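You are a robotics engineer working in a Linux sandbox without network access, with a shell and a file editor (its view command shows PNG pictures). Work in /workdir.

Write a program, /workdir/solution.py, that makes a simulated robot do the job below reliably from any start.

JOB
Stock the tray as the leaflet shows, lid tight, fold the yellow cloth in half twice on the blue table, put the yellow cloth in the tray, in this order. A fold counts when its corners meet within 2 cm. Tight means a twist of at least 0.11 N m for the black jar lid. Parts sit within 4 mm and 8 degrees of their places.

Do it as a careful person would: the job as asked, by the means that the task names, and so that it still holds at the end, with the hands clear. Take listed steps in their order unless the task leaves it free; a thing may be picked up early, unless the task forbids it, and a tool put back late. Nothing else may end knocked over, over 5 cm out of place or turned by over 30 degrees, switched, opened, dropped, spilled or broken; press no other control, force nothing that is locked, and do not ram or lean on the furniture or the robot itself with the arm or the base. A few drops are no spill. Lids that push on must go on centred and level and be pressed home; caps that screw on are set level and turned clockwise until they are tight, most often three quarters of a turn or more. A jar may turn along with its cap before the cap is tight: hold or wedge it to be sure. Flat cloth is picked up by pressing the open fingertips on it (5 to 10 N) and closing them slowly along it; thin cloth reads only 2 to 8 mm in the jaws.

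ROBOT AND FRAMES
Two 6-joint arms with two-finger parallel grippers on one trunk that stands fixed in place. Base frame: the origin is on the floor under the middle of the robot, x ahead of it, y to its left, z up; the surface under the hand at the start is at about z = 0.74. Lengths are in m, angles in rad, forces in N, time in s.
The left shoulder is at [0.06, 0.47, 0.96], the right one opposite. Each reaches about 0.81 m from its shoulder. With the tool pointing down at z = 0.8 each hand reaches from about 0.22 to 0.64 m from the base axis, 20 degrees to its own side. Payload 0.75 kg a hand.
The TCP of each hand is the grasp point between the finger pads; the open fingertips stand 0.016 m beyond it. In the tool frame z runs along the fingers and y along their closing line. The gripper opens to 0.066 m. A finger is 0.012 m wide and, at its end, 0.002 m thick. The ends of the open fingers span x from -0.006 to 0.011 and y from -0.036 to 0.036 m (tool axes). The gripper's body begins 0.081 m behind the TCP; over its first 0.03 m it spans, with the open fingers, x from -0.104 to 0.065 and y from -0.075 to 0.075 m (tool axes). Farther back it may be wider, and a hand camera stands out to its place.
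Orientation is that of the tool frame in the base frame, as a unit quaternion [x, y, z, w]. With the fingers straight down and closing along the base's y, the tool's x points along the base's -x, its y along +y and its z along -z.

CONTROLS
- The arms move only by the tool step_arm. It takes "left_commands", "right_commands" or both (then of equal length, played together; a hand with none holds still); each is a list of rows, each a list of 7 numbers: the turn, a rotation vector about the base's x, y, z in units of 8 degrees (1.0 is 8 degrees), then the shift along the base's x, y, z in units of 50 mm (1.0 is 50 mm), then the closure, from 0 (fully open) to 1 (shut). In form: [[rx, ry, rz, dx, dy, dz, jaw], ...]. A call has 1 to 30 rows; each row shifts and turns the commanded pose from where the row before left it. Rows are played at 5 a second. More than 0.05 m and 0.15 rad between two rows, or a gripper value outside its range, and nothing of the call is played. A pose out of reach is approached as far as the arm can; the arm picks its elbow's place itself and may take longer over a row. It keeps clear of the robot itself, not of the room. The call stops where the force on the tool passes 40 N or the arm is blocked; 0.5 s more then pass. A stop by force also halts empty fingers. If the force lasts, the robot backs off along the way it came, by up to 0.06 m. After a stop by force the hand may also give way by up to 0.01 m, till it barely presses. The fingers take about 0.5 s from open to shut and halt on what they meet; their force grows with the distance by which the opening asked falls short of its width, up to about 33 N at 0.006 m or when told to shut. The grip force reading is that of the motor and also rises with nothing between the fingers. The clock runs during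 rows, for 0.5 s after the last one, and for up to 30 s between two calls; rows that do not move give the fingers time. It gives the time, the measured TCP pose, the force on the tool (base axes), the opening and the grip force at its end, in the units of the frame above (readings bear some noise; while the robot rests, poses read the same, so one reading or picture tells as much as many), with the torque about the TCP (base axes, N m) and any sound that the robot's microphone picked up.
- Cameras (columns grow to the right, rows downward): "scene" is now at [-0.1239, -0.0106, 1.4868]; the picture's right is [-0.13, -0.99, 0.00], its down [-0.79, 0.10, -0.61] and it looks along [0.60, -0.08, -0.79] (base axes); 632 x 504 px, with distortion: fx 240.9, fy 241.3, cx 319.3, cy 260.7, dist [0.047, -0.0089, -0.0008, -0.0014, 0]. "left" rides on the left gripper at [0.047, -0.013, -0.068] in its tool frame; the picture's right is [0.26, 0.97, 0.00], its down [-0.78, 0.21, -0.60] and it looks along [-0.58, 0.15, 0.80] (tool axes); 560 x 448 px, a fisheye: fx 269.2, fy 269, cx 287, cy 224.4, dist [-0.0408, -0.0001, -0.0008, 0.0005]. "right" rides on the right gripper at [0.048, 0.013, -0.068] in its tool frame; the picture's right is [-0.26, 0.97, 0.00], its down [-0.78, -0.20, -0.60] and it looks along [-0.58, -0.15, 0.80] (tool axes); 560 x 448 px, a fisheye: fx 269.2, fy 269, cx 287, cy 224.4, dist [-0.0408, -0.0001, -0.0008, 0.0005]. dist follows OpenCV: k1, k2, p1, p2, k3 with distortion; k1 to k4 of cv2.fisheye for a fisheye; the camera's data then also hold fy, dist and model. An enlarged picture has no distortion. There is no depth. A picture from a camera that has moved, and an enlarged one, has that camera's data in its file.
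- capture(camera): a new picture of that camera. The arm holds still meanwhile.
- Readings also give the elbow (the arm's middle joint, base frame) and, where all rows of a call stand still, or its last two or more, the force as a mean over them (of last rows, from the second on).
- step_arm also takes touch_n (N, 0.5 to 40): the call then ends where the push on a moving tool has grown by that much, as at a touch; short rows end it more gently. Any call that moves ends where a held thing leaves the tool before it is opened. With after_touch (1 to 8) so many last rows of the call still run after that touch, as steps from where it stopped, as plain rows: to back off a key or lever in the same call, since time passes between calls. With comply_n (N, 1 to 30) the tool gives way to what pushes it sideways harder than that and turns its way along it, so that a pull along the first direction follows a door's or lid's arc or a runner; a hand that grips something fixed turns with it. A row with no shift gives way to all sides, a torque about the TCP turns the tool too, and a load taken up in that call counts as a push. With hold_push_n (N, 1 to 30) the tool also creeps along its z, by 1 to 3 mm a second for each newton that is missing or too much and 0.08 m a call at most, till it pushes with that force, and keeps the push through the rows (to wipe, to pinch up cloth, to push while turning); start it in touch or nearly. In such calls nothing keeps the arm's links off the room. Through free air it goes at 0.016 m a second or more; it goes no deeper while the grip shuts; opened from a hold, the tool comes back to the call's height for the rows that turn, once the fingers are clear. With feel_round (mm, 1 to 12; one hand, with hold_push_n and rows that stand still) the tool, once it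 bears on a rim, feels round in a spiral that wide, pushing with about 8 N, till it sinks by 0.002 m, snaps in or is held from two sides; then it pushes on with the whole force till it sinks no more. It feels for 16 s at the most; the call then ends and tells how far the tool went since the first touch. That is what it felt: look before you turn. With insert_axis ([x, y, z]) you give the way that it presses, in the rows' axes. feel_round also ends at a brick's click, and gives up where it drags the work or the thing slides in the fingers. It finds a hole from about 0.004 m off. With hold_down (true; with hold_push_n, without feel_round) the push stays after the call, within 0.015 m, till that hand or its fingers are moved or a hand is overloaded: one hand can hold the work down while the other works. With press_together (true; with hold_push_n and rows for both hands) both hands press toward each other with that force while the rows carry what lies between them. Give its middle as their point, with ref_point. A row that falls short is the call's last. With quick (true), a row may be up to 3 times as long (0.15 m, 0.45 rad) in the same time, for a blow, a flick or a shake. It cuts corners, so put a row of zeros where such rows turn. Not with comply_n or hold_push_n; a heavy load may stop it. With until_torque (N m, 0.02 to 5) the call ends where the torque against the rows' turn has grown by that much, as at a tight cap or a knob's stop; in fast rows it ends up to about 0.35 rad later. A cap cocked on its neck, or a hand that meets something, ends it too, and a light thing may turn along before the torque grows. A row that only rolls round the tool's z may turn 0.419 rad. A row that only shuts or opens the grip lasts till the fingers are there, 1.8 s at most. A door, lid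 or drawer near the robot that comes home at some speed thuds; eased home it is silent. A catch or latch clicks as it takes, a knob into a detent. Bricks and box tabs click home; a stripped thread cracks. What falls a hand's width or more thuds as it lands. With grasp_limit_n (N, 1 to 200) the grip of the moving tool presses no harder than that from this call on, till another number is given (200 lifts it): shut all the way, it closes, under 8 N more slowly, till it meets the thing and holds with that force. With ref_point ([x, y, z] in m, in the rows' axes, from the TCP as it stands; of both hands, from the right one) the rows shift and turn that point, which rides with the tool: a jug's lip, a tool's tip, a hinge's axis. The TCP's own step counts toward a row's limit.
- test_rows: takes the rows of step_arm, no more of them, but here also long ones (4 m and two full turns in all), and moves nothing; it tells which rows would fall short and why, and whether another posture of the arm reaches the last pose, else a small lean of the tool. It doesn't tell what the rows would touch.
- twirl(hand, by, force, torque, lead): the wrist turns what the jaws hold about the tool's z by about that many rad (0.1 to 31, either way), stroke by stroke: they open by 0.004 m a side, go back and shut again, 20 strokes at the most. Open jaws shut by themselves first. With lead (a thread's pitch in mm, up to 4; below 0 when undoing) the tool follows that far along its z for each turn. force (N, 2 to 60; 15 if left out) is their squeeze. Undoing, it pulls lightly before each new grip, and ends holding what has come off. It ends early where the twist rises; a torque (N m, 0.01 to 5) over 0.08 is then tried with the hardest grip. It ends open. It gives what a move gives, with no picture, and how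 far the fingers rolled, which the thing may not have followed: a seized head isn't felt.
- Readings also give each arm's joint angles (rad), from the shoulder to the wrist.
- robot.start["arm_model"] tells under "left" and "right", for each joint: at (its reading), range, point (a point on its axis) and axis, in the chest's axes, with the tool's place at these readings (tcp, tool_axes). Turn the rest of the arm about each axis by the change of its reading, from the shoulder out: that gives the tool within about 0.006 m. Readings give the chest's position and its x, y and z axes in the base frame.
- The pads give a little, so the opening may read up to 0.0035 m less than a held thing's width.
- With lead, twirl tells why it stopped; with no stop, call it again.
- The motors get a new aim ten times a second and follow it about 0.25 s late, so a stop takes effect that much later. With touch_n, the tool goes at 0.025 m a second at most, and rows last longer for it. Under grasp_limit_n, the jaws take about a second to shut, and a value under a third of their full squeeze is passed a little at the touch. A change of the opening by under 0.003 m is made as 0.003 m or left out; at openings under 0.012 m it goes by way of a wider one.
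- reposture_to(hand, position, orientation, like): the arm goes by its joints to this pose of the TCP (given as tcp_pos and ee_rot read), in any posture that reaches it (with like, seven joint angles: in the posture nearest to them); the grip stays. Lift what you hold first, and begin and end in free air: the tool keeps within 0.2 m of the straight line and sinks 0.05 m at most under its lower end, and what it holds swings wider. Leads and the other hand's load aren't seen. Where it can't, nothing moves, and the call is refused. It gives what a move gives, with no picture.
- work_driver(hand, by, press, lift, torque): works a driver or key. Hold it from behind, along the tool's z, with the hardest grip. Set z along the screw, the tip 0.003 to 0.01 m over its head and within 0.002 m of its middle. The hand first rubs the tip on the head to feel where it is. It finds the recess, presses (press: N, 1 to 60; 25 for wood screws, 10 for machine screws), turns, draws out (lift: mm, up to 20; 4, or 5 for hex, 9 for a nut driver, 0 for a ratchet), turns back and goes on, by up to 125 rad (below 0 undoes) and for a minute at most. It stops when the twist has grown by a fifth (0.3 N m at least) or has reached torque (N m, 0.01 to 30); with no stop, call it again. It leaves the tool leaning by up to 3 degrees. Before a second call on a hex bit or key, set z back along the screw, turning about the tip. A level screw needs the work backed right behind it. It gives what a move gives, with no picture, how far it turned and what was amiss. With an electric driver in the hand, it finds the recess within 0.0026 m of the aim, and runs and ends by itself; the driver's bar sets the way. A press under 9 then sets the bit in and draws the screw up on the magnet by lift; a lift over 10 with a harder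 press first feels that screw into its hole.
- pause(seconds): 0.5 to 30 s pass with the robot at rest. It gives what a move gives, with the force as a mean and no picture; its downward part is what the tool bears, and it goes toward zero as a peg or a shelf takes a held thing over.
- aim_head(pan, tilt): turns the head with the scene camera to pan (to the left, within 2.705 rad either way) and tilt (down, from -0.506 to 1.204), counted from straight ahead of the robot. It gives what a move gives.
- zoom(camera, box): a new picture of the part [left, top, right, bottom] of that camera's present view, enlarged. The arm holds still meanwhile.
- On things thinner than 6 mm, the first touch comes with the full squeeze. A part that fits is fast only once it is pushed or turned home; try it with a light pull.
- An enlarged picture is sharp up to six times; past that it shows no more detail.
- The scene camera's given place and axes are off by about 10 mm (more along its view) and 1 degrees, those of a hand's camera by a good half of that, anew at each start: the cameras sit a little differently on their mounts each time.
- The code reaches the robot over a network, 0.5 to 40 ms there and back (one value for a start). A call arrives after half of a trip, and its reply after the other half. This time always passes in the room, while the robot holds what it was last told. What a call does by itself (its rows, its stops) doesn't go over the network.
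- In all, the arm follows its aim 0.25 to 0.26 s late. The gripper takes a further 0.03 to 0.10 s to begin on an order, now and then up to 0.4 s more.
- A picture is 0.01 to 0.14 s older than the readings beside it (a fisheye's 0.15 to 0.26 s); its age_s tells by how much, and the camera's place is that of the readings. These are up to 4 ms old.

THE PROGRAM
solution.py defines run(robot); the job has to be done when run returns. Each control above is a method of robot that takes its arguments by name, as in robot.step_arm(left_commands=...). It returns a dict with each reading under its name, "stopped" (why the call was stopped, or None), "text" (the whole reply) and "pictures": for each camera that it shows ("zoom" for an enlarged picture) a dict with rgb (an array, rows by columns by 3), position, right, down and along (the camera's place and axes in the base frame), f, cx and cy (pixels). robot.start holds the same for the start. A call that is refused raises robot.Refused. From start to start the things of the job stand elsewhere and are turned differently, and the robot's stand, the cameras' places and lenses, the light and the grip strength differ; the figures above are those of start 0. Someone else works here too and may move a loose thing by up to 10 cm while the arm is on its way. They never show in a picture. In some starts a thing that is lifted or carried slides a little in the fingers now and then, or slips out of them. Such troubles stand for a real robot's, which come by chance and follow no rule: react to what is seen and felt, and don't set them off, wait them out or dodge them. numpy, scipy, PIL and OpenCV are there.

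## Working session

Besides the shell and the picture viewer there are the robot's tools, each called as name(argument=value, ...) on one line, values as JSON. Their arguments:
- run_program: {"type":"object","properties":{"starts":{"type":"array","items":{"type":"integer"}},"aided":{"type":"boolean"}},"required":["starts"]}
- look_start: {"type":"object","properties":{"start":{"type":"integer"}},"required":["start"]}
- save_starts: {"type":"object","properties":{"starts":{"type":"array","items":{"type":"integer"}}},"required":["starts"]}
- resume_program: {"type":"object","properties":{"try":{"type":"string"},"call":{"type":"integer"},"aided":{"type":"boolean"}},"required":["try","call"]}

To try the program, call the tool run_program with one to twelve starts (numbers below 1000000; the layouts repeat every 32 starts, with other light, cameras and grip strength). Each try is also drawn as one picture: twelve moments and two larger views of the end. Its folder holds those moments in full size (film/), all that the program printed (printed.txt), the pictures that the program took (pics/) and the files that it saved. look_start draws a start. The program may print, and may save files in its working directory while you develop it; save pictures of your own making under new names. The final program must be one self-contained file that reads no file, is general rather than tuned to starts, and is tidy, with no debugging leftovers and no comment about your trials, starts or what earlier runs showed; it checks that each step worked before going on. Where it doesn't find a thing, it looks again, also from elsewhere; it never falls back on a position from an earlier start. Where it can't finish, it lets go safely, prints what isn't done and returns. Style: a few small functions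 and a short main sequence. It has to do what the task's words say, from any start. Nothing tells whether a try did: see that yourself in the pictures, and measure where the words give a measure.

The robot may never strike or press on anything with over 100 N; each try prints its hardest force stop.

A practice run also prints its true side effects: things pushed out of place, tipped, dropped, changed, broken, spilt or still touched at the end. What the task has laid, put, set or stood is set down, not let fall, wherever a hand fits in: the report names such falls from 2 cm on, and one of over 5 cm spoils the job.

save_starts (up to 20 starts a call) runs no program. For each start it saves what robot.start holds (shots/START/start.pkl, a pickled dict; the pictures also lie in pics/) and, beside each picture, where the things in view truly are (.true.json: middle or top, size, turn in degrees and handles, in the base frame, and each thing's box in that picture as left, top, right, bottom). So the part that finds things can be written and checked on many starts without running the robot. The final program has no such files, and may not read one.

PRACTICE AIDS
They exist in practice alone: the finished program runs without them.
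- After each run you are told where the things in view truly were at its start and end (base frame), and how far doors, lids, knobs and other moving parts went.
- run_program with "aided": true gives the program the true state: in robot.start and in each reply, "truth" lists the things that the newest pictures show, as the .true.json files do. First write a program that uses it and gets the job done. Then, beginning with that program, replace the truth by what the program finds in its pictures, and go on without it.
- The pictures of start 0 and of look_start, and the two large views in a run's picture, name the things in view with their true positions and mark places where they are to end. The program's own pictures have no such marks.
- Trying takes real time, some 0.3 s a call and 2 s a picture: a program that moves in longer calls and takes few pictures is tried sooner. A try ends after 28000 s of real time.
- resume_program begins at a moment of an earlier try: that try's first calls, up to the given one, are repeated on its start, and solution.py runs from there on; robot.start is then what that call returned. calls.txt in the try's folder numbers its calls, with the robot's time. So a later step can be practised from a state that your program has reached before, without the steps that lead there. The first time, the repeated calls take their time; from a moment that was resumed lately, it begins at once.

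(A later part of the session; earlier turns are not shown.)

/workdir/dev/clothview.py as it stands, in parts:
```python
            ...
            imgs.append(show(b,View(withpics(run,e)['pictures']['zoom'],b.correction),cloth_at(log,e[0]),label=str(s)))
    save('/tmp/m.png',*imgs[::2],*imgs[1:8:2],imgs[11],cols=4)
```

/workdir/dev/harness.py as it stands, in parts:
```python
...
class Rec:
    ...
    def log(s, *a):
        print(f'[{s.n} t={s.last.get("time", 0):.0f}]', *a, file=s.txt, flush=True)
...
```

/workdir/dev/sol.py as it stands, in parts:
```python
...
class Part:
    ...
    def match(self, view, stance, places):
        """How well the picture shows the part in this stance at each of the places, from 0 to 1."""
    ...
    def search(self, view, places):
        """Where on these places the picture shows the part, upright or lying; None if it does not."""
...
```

run_program(starts=[0,1,2,3,4,5,6,7,8,9,18,22], aided=true)

```text
start 0: the program ran to its end; ended at 327 s after 220 calls; force stops 0; side effects: trial jar on the floor; trial lid on the floor; trial spray on the floor; trial roller broken; picture: runs/020_start0/film.png
truly, at the start (base frame, m): white tester jar middle [0.428, 0.024, 0.766], turned -115.0 degrees; tester spray middle [0.358, 0.119, 0.779], turned 15.0 degrees; orange roll-on middle [0.615, 0.052, 0.775], turned -66.0 degrees; massage stick middle [0.475, -0.083, 0.749], turned -88.0 degrees; black jar lid middle [0.501, 0.01, 0.747], turned -99.0 degrees; yellow cloth middle [0.541, 0.269, 0.758], its own corners [[0.503, 0.198, 0.741], [0.442, 0.336, 0.742], [0.588, 0.251, 0.767], [0.619, 0.146, 0.741]], 29% lying open; blue table top [0.546, 0.018, 0.74], turned 90.0 degrees; tray top [0.416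, -0.282, 0.746], turned -90.0 degrees; wooden tray middle [0.45, -0.282, 0.755], turned -90.0 degrees; red coupling middle [0.516, 0.572, 0.748], turned 90.0 degrees
truly, at the end (base frame, m): orange roll-on middle [-8.44, 3.437, -59.969], turned -75.0 degrees; massage stick middle [0.014, -0.181, 0.055], turned -50.0 degrees; black jar lid middle [0.187, 0.306, 0.007], turned 114.0 degrees; yellow cloth middle [0.41, -0.284, 0.759], its own corners [[0.374, -0.244, 0.771], [0.333, -0.212, 0.747], [0.321, -0.234, 0.752], [0.379, -0.252, 0.776]], 22% lying open; blue table top [0.546, 0.018, 0.74], turned 90.0 degrees; tray top [0.416, -0.282, 0.746], turned -90.0 degrees; spray carton middle [0.346, -0.56, 0.756], turned -6.0 degrees; soap middle [0.461, -0.56, 0.75], turned -6.0 degrees; wooden tray middle [0.45, -0.282, 0.755], turned -90.0 degrees; red coupling middle [0.516, 0.572, 0.748], turned 90.0 degrees; balm tin middle [0.551, -0.565, 0.749], turned -90.0 degrees; gift box inner wall middle [0.446, -0.673, 0.741], turned to -0.0 degrees (shut 90.0, open 0.0); blue coupling middle [0.461, 0.672, 0.748], turned 90.0 degrees; gift box right front ear middle [0.325, -0.726, 0.741], turned to -0.0 degrees (shut 90.0, open 0.0); gift box wall top middle [0.446, -0.7, 0.741], turned to -0.0 degrees (shut 90.0, open 0.0)
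truly, parts that move: gift box inner wall turns from 90 (shut) to 0 (open) degrees: -0 at the start, -0 to -0 on the way, -0 at the end; gift box right front ear turns from 90 (shut) to 0 (open) degrees: -0 at the start, -0 to -0 on the way, -0 at the end; gift box wall top turns from 90 (shut) to 0 (open) degrees: -0 at the start, -0 to -0 on the way, -0 at the end; gift box front wall turns from 90 (shut) to 0 (open) degrees: -0 at the start, -0 to -0 on the way, -0 at the end

start 1: the program ran to its end; ended at 326 s after 223 calls; force stops 0; side effects: trial lid on the floor; trial stick on the floor; trial spray on the floor; trial roller broken; picture: runs/020_start1/film.png
truly, at the start (base frame, m): white tester jar middle [0.428, 0.22, 0.766], turned 163.0 degrees; tester spray middle [0.39, 0.119, 0.779], turned -48.0 degrees; orange roll-on middle [0.472, 0.031, 0.775], turned -25.0 degrees; massage stick middle [0.454, -0.083, 0.749], turned -62.0 degrees; black jar lid middle [0.347, 0.009, 0.747], turned 91.0 degrees; yellow cloth middle [0.548, 0.353, 0.757], its own corners [[0.504, 0.285, 0.741], [0.478, 0.408, 0.769], [0.589, 0.332, 0.768], [0.615, 0.229, 0.742]], 28% lying open; blue table top [0.546, 0.018, 0.74], turned 90.0 degrees; tray top [0.416, -0.282, 0.746], turned -90.0 degrees; wooden tray middle [0.45, -0.282, 0.755], turned -90.0 degrees
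truly, at the end (base frame, m): white tester jar middle [0.422, 0.303, 0.766], turned 160.0 degrees; orange roll-on middle [-8.448, 3.441, -59.966], turned -25.0 degrees; yellow cloth middle [0.386, -0.298, 0.763], its own corners [[0.275, -0.279, 0.766], [0.35, -0.24, 0.77], [0.351, -0.234, 0.747], [0.304, -0.274, 0.757]], 23% lying open; blue table top [0.546, 0.018, 0.74], turned 90.0 degrees; tray top [0.416, -0.282, 0.746], turned -90.0 degrees; spray carton middle [0.346, -0.56, 0.756], turned -6.0 degrees; soap middle [0.461, -0.56, 0.75], turned -6.0 degrees; wooden tray middle [0.45, -0.282, 0.755], turned -90.0 degrees; red coupling middle [0.516, 0.572, 0.748], turned 90.0 degrees; balm tin middle [0.551, -0.565, 0.749], turned -90.0 degrees; gift box inner wall middle [0.446, -0.673, 0.741], turned to -0.0 degrees (shut 90.0, open 0.0); blue coupling middle [0.461, 0.672, 0.748], turned 90.0 degrees; gift box right front ear middle [0.326, -0.726, 0.741], turned to -0.0 degrees (shut 90.0, open 0.0); gift box wall top middle [0.446, -0.7, 0.741], turned to -0.0 degrees (shut 90.0, open 0.0); gift box front wall middle [0.446, -0.727, 0.741], turned to -0.0 degrees (shut 90.0, open 0.0)
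truly, parts that move: gift box inner wall turns from 90 (shut) to 0 (open) degrees: -0 at the start, -0 to -0 on the way, -0 at the end; gift box right front ear turns from 90 (shut) to 0 (open) degrees: -0 at the start, -0 to -0 on the way, -0 at the end; gift box wall top turns from 90 (shut) to 0 (open) degrees: -0 at the start, -0 to -0 on the way, -0 at the end; gift box front wall turns from 90 (shut) to 0 (open) degrees: -0 at the start, -0 to -0 on the way, -0 at the end

start 2: the program ran to its end; ended at 469 s after 310 calls; force stops 0; side effects: trial stick on the floor; trial spray on the floor; trial roller broken; trial lid is still touched; compress cloth is still touched; picture: runs/020_start2/film.png
truly, at the start (base frame, m): white tester jar middle [0.544, 0.084, 0.766], turned 114.0 degrees; tester spray middle [0.508, 0.185, 0.779], turned 75.0 degrees; orange roll-on middle [0.28, 0.043, 0.775], turned -27.0 degrees; massage stick middle [0.412, -0.047, 0.749], turned -74.0 degrees; black jar lid middle [0.459, 0.07, 0.747], turned -119.0 degrees; yellow cloth middle [0.57, 0.298, 0.758], its own corners [[0.517, 0.238, 0.741], [0.494, 0.38, 0.742], [0.631, 0.268, 0.755], [0.627, 0.163, 0.741]], 28% lying open; blue table top [0.546, 0.018, 0.74], turned 90.0 degrees; tray top [0.416, -0.282, 0.746], turned -90.0 degrees; wooden tray middle [0.45, -0.282, 0.755], turned -90.0 degrees; tray leaflet middle [0.746, -0.186, 0.873], turned -91.0 degrees
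truly, at the end (base frame, m): white tester jar middle [0.07, 0.185, 0.068], turned -158.0 degrees; black jar lid middle [0.351, -0.493, 1.055], turned 91.0 degrees; yellow cloth middle [0.36, -0.484, 1.01], its own corners [[0.387, -0.518, 0.939], [0.409, -0.469, 0.956], [0.381, -0.519, 0.931], [0.367, -0.522, 0.936]], 11% lying open; blue table top [0.546, 0.018, 0.74], turned 90.0 degrees; tray top [0.416, -0.282, 0.746], turned -90.0 degrees; spray carton middle [0.346, -0.56, 0.756], turned -6.0 degrees; soap middle [0.461, -0.56, 0.75], turned -6.0 degrees; balm tin middle [0.551, -0.565, 0.749], turned -90.0 degrees; gift box inner wall middle [0.446, -0.673, 0.741], turned to -0.0 degrees (shut 90.0, open 0.0); gift box wall top middle [0.446, -0.7, 0.741], turned to -0.0 degrees (shut 90.0, open 0.0); wooden tray middle [0.45, -0.282, 0.755], turned -90.0 degrees; gift box right front ear middle [0.325, -0.726, 0.741], turned to -0.0 degrees (shut 90.0, open 0.0); red coupling middle [0.516, 0.572, 0.748], turned 90.0 degrees; gift box front wall middle [0.446, -0.728, 0.741], turned to -0.0 degrees (shut 90.0, open 0.0); blue coupling middle [0.461, 0.672, 0.748], turned 90.0 degrees
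truly, parts that move: gift box inner wall turns from 90 (shut) to 0 (open) degrees: -0 at the start, -0 to -0 on the way, -0 at the end; gift box right front ear turns from 90 (shut) to 0 (open) degrees: -0 at the start, -0 to -0 on the way, -0 at the end; gift box wall top turns from 90 (shut) to 0 (open) degrees: -0 at the start, -0 to -0 on the way, -0 at the end; gift box front wall turns from 90 (shut) to 0 (open) degrees: -0 at the start, -0 to -0 on the way, -0 at the end
the cloth could not be carried

start 3: the program ran to its end; ended at 685 s after 458 calls; force stops 0; side effects: trial jar on the floor; trial lid on the floor; trial stick on the floor; trial spray on the floor; trial roller on the floor; picture: runs/020_start3/film.png
truly, at the start (base frame, m): white tester jar middle [0.498, 0.133, 0.766], turned 73.0 degrees; tester spray middle [0.442, 0.022, 0.779], turned -59.0 degrees; orange roll-on middle [0.492, -0.109, 0.775], turned 145.0 degrees; massage stick middle [0.376, -0.092, 0.749], turned -107.0 degrees; black jar lid middle [0.315, 0.026, 0.747], turned -125.0 degrees; yellow cloth middle [0.529, 0.352, 0.758], its own corners [[0.484, 0.29, 0.741], [0.429, 0.433, 0.753], [0.563, 0.338, 0.778], [0.616, 0.258, 0.743]], 29% lying open; blue table top [0.546, 0.018, 0.74], turned 90.0 degrees; tray top [0.416, -0.282, 0.746], turned -90.0 degrees; wooden tray middle [0.45, -0.282, 0.755], turned -90.0 degrees; tray leaflet middle [0.739, -0.124, 0.873], turned -89.0 degrees
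truly, at the end (base frame, m): massage stick middle [0.237, -0.079, 0.01], turned 107.0 degrees; black jar lid middle [0.232, 0.171, 0.007], turned 9.0 degrees; yellow cloth middle [0.46, 0.056, 0.754], its own corners [[0.523, 0.219, 0.741], [0.416, 0.065, 0.743], [0.362, -0.042, 0.741], [0.475, 0.124, 0.75]], 35% lying open; blue table top [0.546, 0.018, 0.74], turned 90.0 degrees; tray top [0.416, -0.282, 0.746], turned -90.0 degrees; spray carton middle [0.346, -0.56, 0.756], turned -6.0 degrees; soap middle [0.461, -0.56, 0.75], turned -6.0 degrees; wooden tray middle [0.45, -0.282, 0.755], turned -90.0 degrees; red coupling middle [0.516, 0.572, 0.748], turned 90.0 degrees; gift box inner wall middle [0.446, -0.673, 0.741], turned to -0.0 degrees (shut 90.0, open 0.0); balm tin middle [0.551, -0.565, 0.749], turned -90.0 degrees; gift box right front ear middle [0.325, -0.726, 0.741], turned to -0.0 degrees (shut 90.0, open 0.0); blue coupling middle [0.461, 0.672, 0.748], turned 90.0 degrees; gift box wall top middle [0.446, -0.7, 0.741], turned to -0.0 degrees (shut 90.0, open 0.0); gift box front wall middle [0.446, -0.728, 0.741], turned to -0.0 degrees (shut 90.0, open 0.0)
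truly, parts that move: gift box inner wall turns from 90 (shut) to 0 (open) degrees: -0 at the start, -0 to -0 on the way, -0 at the end; gift box right front ear turns from 90 (shut) to 0 (open) degrees: -0 at the start, -0 to -0 on the way, -0 at the end; gift box wall top turns from 90 (shut) to 0 (open) degrees: -0 at the start, -0 to -0 on the way, -0 at the end; gift box front wall turns from 90 (shut) to 0 (open) degrees: -0 at the start, -0 to -0 on the way, -0 at the end
second fold rejected
the cloth could not be carried

start 4: the program ran to its end; ended at 298 s after 201 calls; force stops 0; side effects: trial jar on the floor; trial stick on the floor; trial spray on the floor; trial roller broken; picture: runs/020_start4/film.png
truly, at the start (base frame, m): white tester jar middle [0.551, -0.107, 0.766], turned 162.0 degrees; tester spray middle [0.302, 0.171, 0.779], turned -117.0 degrees; orange roll-on middle [0.328, 0.053, 0.775], turned 97.0 degrees; massage stick middle [0.358, -0.083, 0.749], turned -127.0 degrees; black jar lid middle [0.455, 0.05, 0.747], turned 119.0 degrees; yellow cloth middle [0.563, 0.325, 0.756], its own corners [[0.498, 0.278, 0.741], [0.511, 0.428, 0.742], [0.619, 0.298, 0.756], [0.587, 0.2, 0.741]], 31% lying open; blue table top [0.546, 0.018, 0.74], turned 90.0 degrees; tray top [0.416, -0.282, 0.746], turned -90.0 degrees; wooden tray middle [0.45, -0.282, 0.755], turned -90.0 degrees; tray leaflet middle [0.732, -0.202, 0.873], turned -90.0 degrees
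truly, at the end (base frame, m): orange roll-on middle [-8.455, 3.444, -59.965], turned 102.0 degrees; black jar lid middle [0.403, 0.011, 0.747], turned 145.0 degrees; yellow cloth middle [0.408, -0.284, 0.755], its own corners [[0.378, -0.213, 0.747], [0.369, -0.228, 0.747], [0.357, -0.235, 0.759], [0.338, -0.224, 0.778]], 23% lying open; blue table top [0.546, 0.018, 0.74], turned 90.0 degrees; tray top [0.416, -0.282, 0.746], turned -90.0 degrees; spray carton middle [0.346, -0.56, 0.756], turned -6.0 degrees; soap middle [0.461, -0.56, 0.75], turned -6.0 degrees; wooden tray middle [0.45, -0.282, 0.755], turned -90.0 degrees; red coupling middle [0.516, 0.572, 0.748], turned 90.0 degrees; balm tin middle [0.551, -0.565, 0.749], turned -90.0 degrees; gift box inner wall middle [0.446, -0.673, 0.741], turned to -0.0 degrees (shut 90.0, open 0.0); blue coupling middle [0.461, 0.672, 0.748], turned 90.0 degrees; gift box right front ear middle [0.326, -0.726, 0.741], turned to -0.0 degrees (shut 90.0, open 0.0); gift box wall top middle [0.446, -0.7, 0.741], turned to -0.0 degrees (shut 90.0, open 0.0); gift box front wall middle [0.446, -0.727, 0.741], turned to -0.0 degrees (shut 90.0, open 0.0)
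truly, parts that move: gift box inner wall turns from 90 (shut) to 0 (open) degrees: -0 at the start, -0 to -0 on the way, -0 at the end; gift box right front ear turns from 90 (shut) to 0 (open) degrees: -0 at the start, -0 to -0 on the way, -0 at the end; gift box wall top turns from 90 (shut) to 0 (open) degrees: -0 at the start, -0 to -0 on the way, -0 at the end; gift box front wall turns from 90 (shut) to 0 (open) degrees: -0 at the start, -0 to -0 on the way, -0 at the end

start 5: the program ran to its end; ended at 567 s after 360 calls; force stops 0; side effects: trial jar on the floor; trial lid on the floor; trial stick on the floor; trial spray on the floor; trial roller broken; picture: runs/020_start5/film.png
truly, at the start (base frame, m): white tester jar middle [0.507, 0.015, 0.766], turned 103.0 degrees; tester spray middle [0.508, 0.206, 0.779], turned -122.0 degrees; orange roll-on middle [0.418, -0.022, 0.775], turned 173.0 degrees; massage stick middle [0.405, 0.033, 0.749], turned -100.0 degrees; black jar lid middle [0.341, 0.144, 0.747], turned -74.0 degrees; yellow cloth middle [0.585, 0.425, 0.758], its own corners [[0.574, 0.35, 0.741], [0.493, 0.452, 0.766], [0.609, 0.419, 0.78], [0.707, 0.349, 0.742]], 26% lying open; blue table top [0.546, 0.118, 0.74], turned 90.0 degrees; tray top [0.416, -0.182, 0.746], turned -90.0 degrees; wooden tray middle [0.45, -0.182, 0.755], turned -90.0 degrees; red coupling middle [0.516, 0.672, 0.748], turned 90.0 degrees
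truly, at the end (base frame, m): orange roll-on middle [-8.447, 3.555, -59.965], turned 172.0 degrees; black jar lid middle [0.249, 0.19, 0.007], turned -19.0 degrees; yellow cloth middle [0.432, 0.175, 0.751], its own corners [[0.569, 0.285, 0.748], [0.457, 0.146, 0.749], [0.337, 0.11, 0.752], [0.42, 0.192, 0.742]], 33% lying open; blue table top [0.546, 0.118, 0.74], turned 90.0 degrees; tray top [0.416, -0.182, 0.746], turned -90.0 degrees; spray carton middle [0.346, -0.46, 0.756], turned -6.0 degrees; soap middle [0.461, -0.46, 0.75], turned -6.0 degrees; gift box right front ear middle [0.325, -0.626, 0.741], turned to -0.0 degrees (shut 90.0, open 0.0); gift box inner wall middle [0.446, -0.573, 0.741], turned to -0.0 degrees (shut 90.0, open 0.0); gift box wall top middle [0.446, -0.6, 0.741], turned to -0.0 degrees (shut 90.0, open 0.0); gift box front wall middle [0.446, -0.628, 0.741], turned to -0.0 degrees (shut 90.0, open 0.0); balm tin middle [0.551, -0.465, 0.749], turned -90.0 degrees; gift box right side middle [0.325, -0.723, 0.741], turned to 0.0 degrees (shut 90.0, open 0.0); gift box middle [0.446, -0.723, 0.741], turned -180.0 degrees
truly, parts that move: gift box right front ear turns from 90 (shut) to 0 (open) degrees: -0 at the start, -0 to -0 on the way, -0 at the end; gift box inner wall turns from 90 (shut) to 0 (open) degrees: -0 at the start, -0 to -0 on the way, -0 at the end; gift box wall top turns from 90 (shut) to 0 (open) degrees: -0 at the start, -0 to -0 on the way, -0 at the end; gift box front wall turns from 90 (shut) to 0 (open) degrees: -0 at the start, -0 to -0 on the way, -0 at the end; gift box right side turns from 90 (shut) to 0 (open) degrees: 0 at the start, 0 to 0 on the way, 0 at the end
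the cloth could not be spread out

start 6: the program ran to its end; ended at 333 s after 223 calls; force stops 0; side effects: trial jar on the floor; trial lid on the floor; trial stick on the floor; trial spray on the floor; trial roller on the floor; picture: runs/020_start6/film.png
truly, at the start (base frame, m): white tester jar middle [0.568, -0.085, 0.766], turned 90.0 degrees; tester spray middle [0.434, 0.092, 0.779], turned -26.0 degrees; orange roll-on middle [0.378, 0.063, 0.775], turned 120.0 degrees; massage stick middle [0.479, -0.067, 0.749], turned -75.0 degrees; black jar lid middle [0.475, 0.018, 0.747], turned -103.0 degrees; yellow cloth middle [0.518, 0.277, 0.756], its own corners [[0.502, 0.188, 0.743], [0.412, 0.301, 0.765], [0.566, 0.277, 0.767], [0.656, 0.215, 0.742]], 31% lying open; blue table top [0.546, 0.018, 0.74], turned 90.0 degrees; tray top [0.416, -0.282, 0.746], turned -90.0 degrees; wooden tray middle [0.45, -0.282, 0.755], turned -90.0 degrees
truly, at the end (base frame, m): orange roll-on middle [0.566, 0.103, 0.01], turned -50.0 degrees; black jar lid middle [-0.215, -2.12, 0.007], turned 145.0 degrees; yellow cloth middle [0.409, -0.28, 0.757], its own corners [[0.343, -0.214, 0.759], [0.34, -0.22, 0.786], [0.373, -0.217, 0.747], [0.362, -0.22, 0.747]], 22% lying open; blue table top [0.546, 0.018, 0.74], turned 90.0 degrees; tray top [0.416, -0.282, 0.746], turned -90.0 degrees; spray carton middle [0.346, -0.56, 0.756], turned -6.0 degrees; soap middle [0.461, -0.56, 0.75], turned -6.0 degrees; wooden tray middle [0.45, -0.282, 0.755], turned -90.0 degrees; red coupling middle [0.516, 0.572, 0.748], turned 90.0 degrees; gift box inner wall middle [0.446, -0.673, 0.741], turned to -0.0 degrees (shut 90.0, open 0.0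); balm tin middle [0.551, -0.565, 0.749], turned -90.0 degrees; gift box right front ear middle [0.326, -0.726, 0.741], turned to -0.0 degrees (shut 90.0, open 0.0); blue coupling middle [0.461, 0.672, 0.748], turned 90.0 degrees; gift box wall top middle [0.446, -0.7, 0.741], turned to -0.0 degrees (shut 90.0, open 0.0); gift box front wall middle [0.446, -0.727, 0.741], turned to -0.0 degrees (shut 90.0, open 0.0)
truly, parts that move: gift box inner wall turns from 90 (shut) to 0 (open) degrees: -0 at the start, -0 to -0 on the way, -0 at the end; gift box right front ear turns from 90 (shut) to 0 (open) degrees: -0 at the start, -0 to -0 on the way, -0 at the end; gift box wall top turns from 90 (shut) to 0 (open) degrees: -0 at the start, -0 to -0 on the way, -0 at the end; gift box front wall turns from 90 (shut) to 0 (open) degrees: -0 at the start, -0 to -0 on the way, -0 at the end

start 7: the program ran to its end; ended at 303 s after 205 calls; force stops 0; side effects: trial jar on the floor; trial lid on the floor; trial roller broken; picture: runs/020_start7/film.png
truly, at the start (base frame, m): white tester jar middle [0.506, -0.073, 0.766], turned -52.0 degrees; tester spray middle [0.513, 0.01, 0.779], turned -72.0 degrees; orange roll-on middle [0.417, 0.1, 0.775], turned 151.0 degrees; massage stick middle [0.414, -0.114, 0.749], turned -78.0 degrees; black jar lid middle [0.638, 0.079, 0.747], turned -127.0 degrees; yellow cloth middle [0.512, 0.324, 0.758], its own corners [[0.459, 0.263, 0.741], [0.446, 0.414, 0.742], [0.565, 0.296, 0.762], [0.548, 0.196, 0.741]], 26% lying open; tray top [0.416, -0.282, 0.746], turned -90.0 degrees; wooden tray middle [0.45, -0.282, 0.755], turned -90.0 degrees; tray leaflet middle [0.741, -0.202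, 0.873], turned -90.0 degrees
truly, at the end (base frame, m): tester spray middle [0.208, -0.078, 0.061], turned 165.0 degrees; orange roll-on middle [-8.456, 3.443, -59.965], turned 155.0 degrees; massage stick middle [0.123, -0.18, 0.055], turned -64.0 degrees; yellow cloth middle [0.416, -0.28, 0.758], its own corners [[0.337, -0.212, 0.757], [0.337, -0.234, 0.754], [0.351, -0.208, 0.753], [0.342, -0.24, 0.757]], 21% lying open; blue table top [0.546, 0.018, 0.74], turned 90.0 degrees; tray top [0.416, -0.282, 0.746], turned -90.0 degrees; spray carton middle [0.346, -0.56, 0.756], turned -6.0 degrees; soap middle [0.461, -0.56, 0.75], turned -6.0 degrees; wooden tray middle [0.45, -0.282, 0.755], turned -90.0 degrees; red coupling middle [0.516, 0.572, 0.748], turned 90.0 degrees; blue coupling middle [0.461, 0.672, 0.748], turned 90.0 degrees; gift box inner wall middle [0.446, -0.673, 0.741], turned to -0.0 degrees (shut 90.0, open 0.0); balm tin middle [0.551, -0.565, 0.749], turned -90.0 degrees; gift box right front ear middle [0.326, -0.726, 0.741], turned to -0.0 degrees (shut 90.0, open 0.0); gift box wall top middle [0.446, -0.7, 0.741], turned to -0.0 degrees (shut 90.0, open 0.0)
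truly, parts that move: gift box inner wall turns from 90 (shut) to 0 (open) degrees: -0 at the start, -0 to -0 on the way, -0 at the end; gift box right front ear turns from 90 (shut) to 0 (open) degrees: -0 at the start, -0 to -0 on the way, -0 at the end; gift box wall top turns from 90 (shut) to 0 (open) degrees: -0 at the start, -0 to -0 on the way, -0 at the end; gift box front wall turns from 90 (shut) to 0 (open) degrees: -0 at the start, -0 to -0 on the way, -0 at the end

start 8: the program ran to its end; ended at 311 s after 222 calls; force stops 0; side effects: trial jar on the floor; trial lid on the floor; trial stick on the floor; trial spray on the floor; trial roller broken; picture: runs/020_start8/film.png
truly, at the start (base frame, m): white tester jar middle [0.502, 0.214, 0.766], turned 130.0 degrees; tester spray middle [0.611, 0.081, 0.779], turned 102.0 degrees; orange roll-on middle [0.343, 0.042, 0.775], turned -9.0 degrees; massage stick middle [0.431, 0.026, 0.749], turned -119.0 degrees; black jar lid middle [0.538, 0.003, 0.747], turned -108.0 degrees; yellow cloth middle [0.587, 0.379, 0.758], its own corners [[0.549, 0.308, 0.741], [0.5, 0.455, 0.741], [0.642, 0.381, 0.771], [0.644, 0.257, 0.741]], 30% lying open; blue table top [0.596, 0.068, 0.74], turned 90.0 degrees; tray top [0.466, -0.232, 0.746], turned -90.0 degrees; wooden tray middle [0.5, -0.232, 0.755], turned -90.0 degrees
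truly, at the end (base frame, m): orange roll-on middle [-8.401, 3.497, -59.965], turned -9.0 degrees; massage stick middle [0.342, 0.448, 0.01], turned -71.0 degrees; black jar lid middle [0.236, 0.153, 0.009], turned -118.0 degrees; yellow cloth middle [0.459, -0.241, 0.756], its own corners [[0.393, -0.195, 0.747], [0.395, -0.182, 0.75], [0.427, -0.171, 0.747], [0.387, -0.185, 0.761]], 22% lying open; blue table top [0.596, 0.068, 0.74], turned 90.0 degrees; tray top [0.466, -0.232, 0.746], turned -90.0 degrees; spray carton middle [0.396, -0.51, 0.756], turned -6.0 degrees; soap middle [0.511, -0.51, 0.75], turned -6.0 degrees; gift box right front ear middle [0.376, -0.676, 0.741], turned to -0.0 degrees (shut 90.0, open 0.0); gift box inner wall middle [0.496, -0.623, 0.741], turned to -0.0 degrees (shut 90.0, open 0.0); gift box wall top middle [0.496, -0.65, 0.741], turned to -0.0 degrees (shut 90.0, open 0.0); balm tin middle [0.601, -0.515, 0.749], turned -90.0 degrees; gift box front wall middle [0.496, -0.677, 0.741], turned to -0.0 degrees (shut 90.0, open 0.0); wooden tray middle [0.5, -0.232, 0.755], turned -90.0 degrees; red coupling middle [0.566, 0.622, 0.748], turned 90.0 degrees
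truly, parts that move: gift box right front ear turns from 90 (shut) to 0 (open) degrees: -0 at the start, -0 to -0 on the way, -0 at the end; gift box inner wall turns from 90 (shut) to 0 (open) degrees: -0 at the start, -0 to -0 on the way, -0 at the end; gift box wall top turns from 90 (shut) to 0 (open) degrees: -0 at the start, -0 to -0 on the way, -0 at the end; gift box front wall turns from 90 (shut) to 0 (open) degrees: -0 at the start, -0 to -0 on the way, -0 at the end

start 9: the program ran to its end; ended at 508 s after 350 calls; force stops 0; side effects: trial jar on the floor; trial stick on the floor; trial spray on the floor; trial roller on the floor; picture: runs/020_start9/film.png
truly, at the start (base frame, m): white tester jar middle [0.433, 0.078, 0.766], turned -57.0 degrees; tester spray middle [0.511, -0.054, 0.779], turned 33.0 degrees; orange roll-on middle [0.507, 0.097, 0.775], turned 170.0 degrees; massage stick middle [0.355, -0.115, 0.749], turned -87.0 degrees; black jar lid middle [0.35, -0.015, 0.747], turned -45.0 degrees; yellow cloth middle [0.519, 0.363, 0.757], its own corners [[0.469, 0.302, 0.741], [0.438, 0.446, 0.742], [0.581, 0.344, 0.768], [0.581, 0.221, 0.741]], 32% lying open; blue table top [0.546, 0.018, 0.74], turned 90.0 degrees; tray top [0.416, -0.282, 0.746], turned -90.0 degrees; wooden tray middle [0.45, -0.282, 0.755], turned -90.0 degrees; tray leaflet middle [0.733, -0.19, 0.873], turned -93.0 degrees
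truly, at the end (base frame, m): black jar lid middle [0.358, 0.01, 0.747], turned 15.0 degrees; yellow cloth middle [0.429, -0.272, 0.756], its own corners [[0.361, -0.223, 0.754], [0.392, -0.244, 0.76], [0.348, -0.203, 0.747], [0.367, -0.212, 0.755]], 23% lying open; blue table top [0.546, 0.018, 0.74], turned 90.0 degrees; tray top [0.416, -0.282, 0.746], turned -90.0 degrees; spray carton middle [0.346, -0.56, 0.756], turned -6.0 degrees; soap middle [0.461, -0.56, 0.75], turned -6.0 degrees; wooden tray middle [0.45, -0.282, 0.755], turned -90.0 degrees; red coupling middle [0.516, 0.572, 0.748], turned 90.0 degrees; gift box inner wall middle [0.446, -0.673, 0.741], turned to -0.0 degrees (shut 90.0, open 0.0); balm tin middle [0.551, -0.565, 0.749], turned -90.0 degrees; gift box right front ear middle [0.326, -0.726, 0.741], turned to -0.0 degrees (shut 90.0, open 0.0); blue coupling middle [0.461, 0.672, 0.748], turned 90.0 degrees; gift box wall top middle [0.446, -0.7, 0.741], turned to -0.0 degrees (shut 90.0, open 0.0); gift box front wall middle [0.446, -0.727, 0.741], turned to -0.0 degrees (shut 90.0, open 0.0)
truly, parts that move: gift box inner wall turns from 90 (shut) to 0 (open) degrees: -0 at the start, -0 to -0 on the way, -0 at the end; gift box right front ear turns from 90 (shut) to 0 (open) degrees: -0 at the start, -0 to -0 on the way, -0 at the end; gift box wall top turns from 90 (shut) to 0 (open) degrees: -0 at the start, -0 to -0 on the way, -0 at the end; gift box front wall turns from 90 (shut) to 0 (open) degrees: -0 at the start, -0 to -0 on the way, -0 at the end
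second fold rejected

start 18: the program ran to its end; ended at 293 s after 202 calls; force stops 0; side effects: trial lid on the floor; trial stick on the floor; trial spray on the floor; trial roller broken; picture: runs/020_start18/film.png
truly, at the start (base frame, m): white tester jar middle [0.57, 0.025, 0.766], turned -174.0 degrees; tester spray middle [0.495, -0.16, 0.779], turned -116.0 degrees; orange roll-on middle [0.379, -0.088, 0.775], turned 86.0 degrees; massage stick middle [0.412, -0.151, 0.749], turned -123.0 degrees; black jar lid middle [0.521, -0.062, 0.747], turned -28.0 degrees; yellow cloth middle [0.515, 0.242, 0.757], its own corners [[0.45, 0.182, 0.741], [0.457, 0.339, 0.743], [0.566, 0.229, 0.756], [0.565, 0.132, 0.741]], 29% lying open; blue table top [0.546, -0.032, 0.74], turned 90.0 degrees; tray top [0.416, -0.332, 0.746], turned -90.0 degrees
truly, at the end (base frame, m): white tester jar middle [0.156, 0.115, 0.068], turned -94.0 degrees; orange roll-on middle [-8.45, 3.4, -59.965], turned 86.0 degrees; yellow cloth middle [0.367, -0.339, 0.762], its own corners [[0.368, -0.263, 0.747], [0.279, -0.294, 0.742], [0.241, -0.345, 0.738], [0.362, -0.267, 0.762]], 26% lying open; blue table top [0.546, -0.032, 0.74], turned 90.0 degrees; tray top [0.416, -0.332, 0.746], turned -90.0 degrees; spray carton middle [0.346, -0.61, 0.756], turned -6.0 degrees; wooden tray middle [0.45, -0.332, 0.755], turned -90.0 degrees; soap middle [0.461, -0.61, 0.75], turned -6.0 degrees; red coupling middle [0.516, 0.522, 0.748], turned 90.0 degrees; blue coupling middle [0.461, 0.622, 0.748], turned 90.0 degrees; balm tin middle [0.551, -0.615, 0.749], turned -90.0 degrees; gift box inner wall middle [0.446, -0.723, 0.741], turned to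 -0.0 degrees (shut 90.0, open 0.0)
truly, parts that move: gift box inner wall turns from 90 (shut) to 0 (open) degrees: -0 at the start, -0 to -0 on the way, -0 at the end

start 22: the program ran to its end; ended at 552 s after 366 calls; force stops 0; side effects: trial jar on the floor; trial lid on the floor; trial stick on the floor; trial spray on the floor; trial roller on the floor; picture: runs/020_start22/film.png
truly, at the start (base frame, m): white tester jar middle [0.499, 0.01, 0.766], turned -136.0 degrees; tester spray middle [0.444, 0.144, 0.779], turned 176.0 degrees; orange roll-on middle [0.545, 0.153, 0.775], turned -170.0 degrees; massage stick middle [0.435, -0.09, 0.749], turned -56.0 degrees; black jar lid middle [0.576, -0.104, 0.747], turned -17.0 degrees; yellow cloth middle [0.602, 0.344, 0.757], its own corners [[0.551, 0.283, 0.741], [0.54, 0.451, 0.746], [0.644, 0.32, 0.76], [0.657, 0.205, 0.741]], 30% lying open; blue table top [0.596, 0.018, 0.74], turned 90.0 degrees; tray top [0.466, -0.282, 0.746], turned -90.0 degrees
truly, at the end (base frame, m): white tester jar middle [0.128, 0.374, 0.022], turned -151.0 degrees; orange roll-on middle [0.608, 0.203, 0.01], turned -167.0 degrees; massage stick middle [0.237, -0.162, 0.01], turned -56.0 degrees; black jar lid middle [0.161, -0.328, 0.007], turned -153.0 degrees; yellow cloth middle [0.492, 0.055, 0.758], its own corners [[0.564, 0.201, 0.753], [0.456, 0.054, 0.751], [0.377, -0.05, 0.741], [0.452, 0.085, 0.747]], 24% lying open; blue table top [0.596, 0.018, 0.74], turned 90.0 degrees; tray top [0.466, -0.282, 0.746], turned -90.0 degrees; spray carton middle [0.396, -0.56, 0.756], turned -6.0 degrees; soap middle [0.511, -0.56, 0.75], turned -6.0 degrees; wooden tray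 middle [0.5, -0.282, 0.755], turned -90.0 degrees; gift box right front ear middle [0.375, -0.726, 0.741], turned to -0.0 degrees (shut 90.0, open 0.0); red coupling middle [0.566, 0.572, 0.748], turned 90.0 degrees; gift box inner wall middle [0.496, -0.673, 0.741], turned to -0.0 degrees (shut 90.0, open 0.0); blue coupling middle [0.511, 0.672, 0.748], turned 90.0 degrees
truly, parts that move: gift box right front ear turns from 90 (shut) to 0 (open) degrees: -0 at the start, -0 to -0 on the way, -0 at the end; gift box inner wall turns from 90 (shut) to 0 (open) degrees: -0 at the start, -0 to -0 on the way, -0 at the end; gift box wall top turns from 90 (shut) to 0 (open) degrees: -0 at the start, -0 to -0 on the way, -0 at the end; gift box front wall turns from 90 (shut) to 0 (open) degrees: -0 at the start, -0 to -0 on the way, -0 at the end
the cloth could not be spread out
```

```bash
cd /workdir && cat > dev/brief.py <<'E'
import sys,re,glob
run=sys.argv[1]
for s in sys.argv[2:]:
    out=[]
    for l in open(f'/workdir/runs/{run}_start{s}/log.txt'):
        m=re.match(r'\[(\d+) t=(\d+)\] (\w+) ?(.*)',l)
        if not m: continue
        n,t,k,r=m.groups()
        if k=='variant': out.append(r)
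        if k=='step': out.append(f'\n  {n} t{t} step {r}:')
        if k=='pinch': out.append(r[0].upper()+re.search(r'width (\S+)',r).group(1)[3:])
        if k=='snap':
            name=r.split(' (')[0][:10]
            o=re.search(r'\]\], ([\d.]+)\) (\[[^\]]*\])',r)
            if name=='spread': out.append(f'open {o.group(1)}')
            elif name!='lay': out.append(('\n  ' if name!='held' else '')+f'{n} {name} {o.group(1)} {o.group(2)}')
        if k in('trailing','end','trouble'): out.append(f'<{k} {r}>')
    print(s,' '.join(out))
E
python3 dev/brief.py 020 0 1 2 3 4 5 6 7 8 9 18 22
```

```text
0 {'off': 0.018} open 0.29 
  76 t116 step 0 0.3 end 0.159 0.009 -159: L022 open 0.41 
  93 t142 step 0 0.46 end 0.182 0.031 -162: R02 open 0.48 
  115 t172 step 1 0.53 end 0.124 0.03 179: R017 open 0.89 
  137 t205 step 2 0.91 end 0.317 0.003 178: L02 R016 <trailing 1 0.318 0.012 -180 [[-0.227, -0.148, 0.111], [-0.23, 0.152, 0.111]]> 171 held 0.51 [305, 35, 304, 30, 315, 297] 
  176 fold1 0.52 [306, 32, 306, 26, 316, 299] <end 0.168 0.006 -91 0.525> R085 <trailing 2 0.146 0.02 -156 [[-0.233, 0.04, 0.106]]> 198 held 0.19 [37, 82, 70, 17, 56, 40] 
  202 fold2 0.2 [32, 76, 66, 10, 58, 36] <end 0.135 0.027 13 0.199> R047 
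  216 hang 0.1 [117, 52, 89, 30, 65, 140] 
  220 end 0.22 [57, 26, 65, 11, 57, 68]
1 {'off': 0.018} open 0.28 
  76 t110 step 0 0.28 end 0.159 0.017 -173: L023 open 0.42 
  93 t138 step 0 0.42 end 0.094 0.012 -140: R029 open 0.44 
  115 t169 step 1 0.48 end 0.298 0.041 142: R023 open 0.96 
  137 t203 step 2 0.99 end 0.315 0.006 -180: L032 R029 <trailing 1 0.318 0.012 179 [[-0.229, -0.136, 0.106], [-0.235, 0.141, 0.108]]> 172 held 0.5 [42, 280, 24, 315, 303, 294] 
  177 fold1 0.5 [30, 283, 12, 316, 306, 293] <end 0.161 0.004 -92 0.502> R029 <trailing 2 0.157 0.007 179 [[-0.229, -0.009, 0.108]]> 199 held 0.26 [49, 60, 12, 27, 30, 63] 
  203 fold2 0.26 [34, 44, 12, 25, 27, 46] <end 0.158 0.004 -2 0.253> R064 
  219 hang 0.12 [80, 77, 74, 21, 86, 77] 
  223 end 0.23 [85, 24, 63, 31, 90, 59]
2 {'off': 0.018} open 0.28 
  77 t116 step 0 0.29 end 0.149 0.008 -174: L027 open 0.41 
  94 t142 step 0 0.46 end 0.178 0.021 -160: R023 open 0.47 
  115 t172 step 1 0.51 end 0.282 0.022 -140: R02 open 0.82 
  137 t204 step 2 0.84 end 0.31 0.033 166: L082 open 0.38 
  157 t237 step 0 0.37 end 0.063 0.017 -142: R023 open 0.45 
  179 t272 step 1 0.51 end 0.29 0.027 -140: R023 open 0.51 
  204 t304 step 2 0.54 end 0.301 0.028 -143: R027 open 0.79 
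  226 t336 step 3 0.81 end 0.307 0.018 171: L02 R09 <trailing 1 0.314 0.004 179 [[-0.241, -0.144, 0.11], [-0.248, 0.14, 0.108]]> 260 held 0.52 [293, 42, 311, 33, 309, 299] 
  265 fold1 0.53 [297, 33, 311, 31, 311, 300] <end 0.167 0.003 -92 0.514> R031 <trailing 2 0.163 0.002 175 [[-0.24, -0.015, 0.103]]> 287 held 0.26 [53, 48, 18, 16, 6, 61] 
  291 fold2 0.27 [25, 20, 19, 16, 6, 36] <end 0.167 0.006 -3 0.27> R452 <trouble the cloth could not be carried>
3 {'off': 0} open 0.29 
  80 t132 step 0 0.29 end 0.129 0.026 177: L02 open 0.45 
  97 t157 step 0 0.44 end 0.177 0.038 -157: R021 open 0.54 
  119 t190 step 1 0.58 end 0.317 0.008 -140: R026 open 0.79 
  141 t222 step 2 0.8 end 0.262 0.037 178: R023 open 0.86 
  162 t250 step 3 0.86 end 0.31 0.014 180: L02 R025 <trailing 1 0.315 0.008 179 [[-0.249, -0.141, 0.106], [-0.253, 0.147, 0.109]]> 197 held 0.53 [36, 311, 31, 290, 307, 297] 
  202 fold1 0.54 [38, 312, 26, 296, 314, 297] <end 0.173 0.008 -93 0.547> R081 <trailing 2 0.206 0.026 -180 [[-0.254, 0.001, 0.11]]> <trouble second fold rejected> open 0.17 
  228 t347 step 0 0.19 end 0.112 0.01 -160: L072 open 0.33 
  245 t372 step 0 0.34 end 0.103 0.019 -171: R081 open 0.44 
  267 t403 step 1 0.45 end 0.185 0.015 176: R026 open 0.43 
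  289 t434 step 2 0.46 end 0.219 0.044 141: R029 open 0.3 
  310 t466 step 3 0.31 end 0.207 0.037 -140: L031 open 0.34 
  330 t498 step 0 0.36 end 0.205 0.017 -153: R023 open 0.44 
  354 t530 step 1 0.46 end 0.31 0.026 140: R035 open 0.78 
  376 t560 step 2 0.81 end 0.297 0.025 -175: R025 open 0.76 
  398 t591 step 3 0.79 end 0.298 0.025 -180: L032 open 0.35 
  418 t621 step 0 0.35 end 0.153 0.021 -167: R027 open 0.48 
  440 t652 step 1 0.5 end 0.279 0.026 140: R023 <trouble the cloth could not be carried>
4 {'off': 0} open 0.31 
  77 t116 step 0 0.31 end 0.201 0.033 174: L084 open 0.65 
  94 t142 step 0 0.66 end 0.174 0.033 -179: R022 open 0.63 
  116 t172 step 1 0.68 end 0.317 0.013 -145: L026 R019 <trailing 1 0.315 0.017 178 [[-0.242, -0.137, 0.107], [-0.247, 0.15, 0.107]]> 151 held 0.5 [24, 312, 43, 285, 301, 299] 
  156 fold1 0.5 [14, 313, 17, 294, 305, 302] <end 0.163 0.002 -93 0.503> R034 <trailing 2 0.16 0.005 -178 [[-0.239, 0.009, 0.106]]> 178 held 0.25 [6, 55, 37, 21, 53, 21] 
  182 fold2 0.25 [7, 54, 47, 21, 53, 18] <end 0.16 0.006 -2 0.256> R064 
  197 hang 0.09 [18, 43, 46, 61, 51, 47] 
  201 end 0.23 [17, 18, 29, 52, 33, 44]
5 {'off': 0.018} open 0.26 
  77 t121 step 0 0.26 end 0.149 0.036 -160: L027 open 0.35 
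  94 t148 step 0 0.36 end 0.141 0.02 -171: R02 open 0.42 
  115 t180 step 1 0.43 end 0.279 0.04 157: L023 open 0.38 
  134 t210 step 0 0.38 end 0.194 0.03 164: L027 open 0.33 
  155 t242 step 0 0.32 end 0.085 0.023 -162: R09 open 0.73 
  178 t276 step 1 0.74 end 0.31 0.027 -148: L031 open 0.3 
  198 t307 step 0 0.31 end 0.089 0.009 -160: L023 open 0.44 
  217 t337 step 0 0.45 end 0.11 0.028 -164: L027 open 0.42 
  236 t367 step 0 0.43 end 0.132 0.013 -142: L074 open 0.2 
  256 t398 step 0 0.2 end 0.179 0.028 162: L031 open 0.29 
  276 t428 step 0 0.28 end 0.114 0.011 -140: L027 open 0.32 
  296 t459 step 0 0.33 end 0.055 0.03 -168: L031 open 0.36 
  316 t490 step 0 0.35 end 0.076 0.027 -140: L027 open 0.29 
  335 t520 step 0 0.3 end 0.063 0.028 -140: L02 <trouble the cloth could not be spread out>
6 {'off': 0} open 0.31 
  80 t120 step 0 0.29 end 0.117 0.019 -173: L022 open 0.32 
  96 t146 step 0 0.34 end 0.205 0.029 177: R024 open 0.59 
  117 t179 step 1 0.64 end 0.311 0.04 -141: R02 open 0.94 
  139 t212 step 2 0.96 end 0.318 0.01 180: L027 R018 <trailing 1 0.316 0.011 178 [[-0.236, -0.15, 0.108], [-0.24, 0.143, 0.108]]> 174 held 0.5 [50, 303, 26, 312, 316, 303] 
  179 fold1 0.5 [32, 306, 21, 313, 315, 304] <end 0.162 0.002 -95 0.506> R075 <trailing 2 0.155 0.01 -179 [[-0.23, 0.013, 0.107]]> 201 held 0.26 [46, 18, 14, 57, 57, 22] 
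  205 fold2 0.26 [53, 16, 14, 57, 57, 27] <end 0.158 0.006 -2 0.252> R03 
  219 hang 0.09 [39, 72, 12, 28, 39, 64] 
  223 end 0.22 [28, 51, 11, 23, 32, 45]
7 {'off': 0.018} open 0.26 
  79 t120 step 0 0.27 end 0.152 0.018 -180: L022 open 0.45 
  96 t146 step 0 0.47 end 0.15 0.03 -158: R02 open 0.55 
  119 t182 step 1 0.61 end 0.319 0.006 -142: L021 R022 <trailing 1 0.316 0.012 -178 [[-0.239, -0.148, 0.108], [-0.234, 0.149, 0.109]]> 155 held 0.52 [305, 33, 305, 36, 312, 302] 
  160 fold1 0.52 [308, 30, 310, 30, 314, 307] <end 0.171 0.003 -90 0.531> R033 <trailing 2 0.145 0.004 174 [[-0.224, -0.016, 0.107]]> 182 held 0.25 [35, 29, 38, 35, 16, 18] 
  186 fold2 0.25 [32, 28, 29, 29, 20, 16] <end 0.15 0.004 -5 0.246> R078 
  201 hang 0.09 [43, 24, 42, 26, 36, 34] 
  205 end 0.21 [22, 30, 33, 28, 15, 8]
8 {'off': 0.018} open 0.3 
  76 t103 step 0 0.3 end 0.148 0.021 -169: L023 open 0.48 
  93 t129 step 0 0.51 end 0.159 0.029 -160: R025 open 0.64 
  115 t158 step 1 0.68 end 0.316 0.007 -142: R023 open 0.91 
  138 t192 step 2 0.93 end 0.316 0.007 178: L025 R077 <trailing 1 0.317 0.011 -178 [[-0.225, -0.152, 0.107], [-0.218, 0.145, 0.109]]> 173 held 0.51 [303, 38, 317, 30, 323, 300] 
  178 fold1 0.51 [303, 34, 315, 19, 322, 298] <end 0.161 0.003 -89 0.509> R041 <trailing 2 0.155 0.005 177 [[-0.227, -0.006, 0.108]]> 200 held 0.26 [15, 17, 31, 19, 24, 15] 
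  204 fold2 0.26 [12, 15, 17, 11, 21, 2] <end 0.159 0.002 -4 0.252> R032 
  218 hang 0.08 [14, 18, 33, 16, 28, 17] 
  222 end 0.22 [13, 34, 45, 18, 42, 14]
9 {'off': 0} open 0.32 
  78 t118 step 0 0.32 end 0.145 0.011 -179: L025 open 0.42 
  95 t143 step 0 0.44 end 0.161 0.024 -154: R027 open 0.44 
  117 t173 step 1 0.47 end 0.259 0.046 -143: R025 open 0.92 
  139 t204 step 2 0.96 end 0.315 0.008 177: L027 R077 <trailing 1 0.315 0.011 178 [[-0.241, -0.15, 0.105], [-0.252, 0.149, 0.111]]> 174 held 0.51 [305, 39, 302, 27, 315, 296] 
  179 fold1 0.52 [306, 32, 303, 20, 316, 294] <end 0.166 0.003 -92 0.516> R027 <trailing 2 0.138 0.009 180 [[-0.25, 0.008, 0.107]]> <trouble second fold rejected> open 0.16 
  204 t299 step 0 0.17 end 0.105 0.021 169: L032 open 0.32 
  221 t324 step 0 0.34 end 0.268 0.034 158: L025 open 0.36 
  241 t355 step 0 0.41 end 0.165 0.036 -170: R075 open 0.81 
  264 t387 step 1 0.82 end 0.311 0.007 173: L02 R025 <trailing 1 0.303 0.008 178 [[-0.239, -0.148, 0.106], [-0.251, 0.143, 0.107]]> 299 held 0.49 [28, 298, 32, 308, 305, 304] 
  304 fold1 0.49 [23, 294, 35, 310, 303, 304] <end 0.161 0.007 -93 0.497> R027 <trailing 2 0.147 0.005 179 [[-0.239, -0.002, 0.11]]> 326 held 0.24 [26, 70, 14, 39, 51, 56] 
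  330 fold2 0.24 [28, 70, 14, 38, 50, 56] <end 0.157 0.003 -1 0.244> R045 
  346 hang 0.08 [34, 71, 10, 28, 38, 62] 
  350 end 0.23 [38, 62, 22, 13, 25, 41]
18 {'off': 0.018} open 0.29 
  78 t118 step 0 0.28 end 0.15 0.036 163: L09 open 0.56 
  95 t143 step 0 0.57 end 0.187 0.047 -170: R02 open 0.63 
  117 t173 step 1 0.67 end 0.317 0.01 -144: L015 R015 <trailing 1 0.318 0.015 -180 [[-0.24, -0.146, 0.109], [-0.238, 0.144, 0.107]]> 152 held 0.51 [23, 309, 39, 292, 303, 301] 
  157 fold1 0.51 [6, 309, 20, 304, 308, 305] <end 0.164 0.002 -90 0.506> R029 <trailing 2 0.159 0.005 176 [[-0.225, -0.0, 0.108]]> 179 held 0.26 [5, 30, 40, 48, 28, 48] 
  183 fold2 0.26 [5, 5, 8, 14, 7, 13] <end 0.161 0.006 -5 0.253> R07 
  198 hang 0.13 [109, 80, 129, 67, 162, 78] 
  202 end 0.26 [94, 64, 146, 17, 151, 90]
22 {'off': 0.018} open 0.3 
  75 t107 step 0 0.31 end 0.13 0.027 160: L019 open 0.52 
  92 t133 step 0 0.52 end 0.141 0.029 172: R025 open 0.46 
  113 t165 step 1 0.53 end 0.288 0.018 -140: R019 open 0.59 
  134 t195 step 2 0.6 end 0.229 0.026 163: R022 open 0.55 
  156 t226 step 3 0.59 end 0.313 0.034 -143: L022 open 0.31 
  176 t257 step 0 0.3 end 0.085 0.036 -158: L025 open 0.26 
  196 t288 step 0 0.27 end 0.096 0.021 -150: L093 open 0.27 
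  216 t318 step 0 0.25 end 0.074 0.018 -176: L025 open 0.27 
  236 t349 step 0 0.28 end 0.108 0.007 -144: L019 open 0.35 
  255 t380 step 0 0.36 end 0.07 0.023 -149: R031 open 0.53 
  277 t412 step 1 0.57 end 0.287 0.029 -140: R05 open 0.89 
  299 t444 step 2 0.97 end 0.311 0.03 177: L025 open 0.33 
  319 t473 step 0 0.33 end 0.073 0.024 -140: R028 open 0.52 
  341 t504 step 1 0.55 end 0.312 0.014 -140: L028 <trouble the cloth could not be spread out>
```

```bash
cd /workdir && cat > dev/snapn.py <<'E'
import sys,glob,cv2,numpy as np,re
# snapn.py run cols scale names(comma) starts...
run,cols,scale,names=sys.argv[1],int(sys.argv[2]),float(sys.argv[3]),sys.argv[4].split(','); imgs=[]
for s in sys.argv[5:]:
    s,_,rng=s.partition(':'); lo,hi=map(int,rng.split('-')) if rng else (0,1e9)
    d=f'/workdir/runs/{run}_start{s}'
    for l in open(d+'/log.txt'):
        m=re.match(r'\[(\d+) t=(\d+)\] snap (\w+)',l)
        if m and m.group(3) in names and lo<=int(m.group(1))<=hi:
            i=cv2.imread(f'{d}/{int(m.group(1)):04d}_snap.png'); i=cv2.resize(i,None,fx=scale,fy=scale,interpolation=cv2.INTER_AREA); cv2.putText(i,s,(4,i.shape[0]-6),0,0.7,(0,255,255),2); imgs.append(i)
h=max(i.shape[0] for i in imgs); w=max(i.shape[1] for i in imgs); out=np.zeros((h*-(-len(imgs)//cols),w*cols,3),np.uint8)
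for k,i in enumerate(imgs): out[k//cols*h:k//cols*h+i.shape[0],k%cols*w:k%cols*w+i.shape[1]]=i
cv2.imwrite('/tmp/m.png',out); print(out.shape,len(imgs))
E
python3 dev/snapn.py 020 4 0.7 held,fold1,fold2 0 1 4 6
```

```text
(1412, 1768, 3) 16
```

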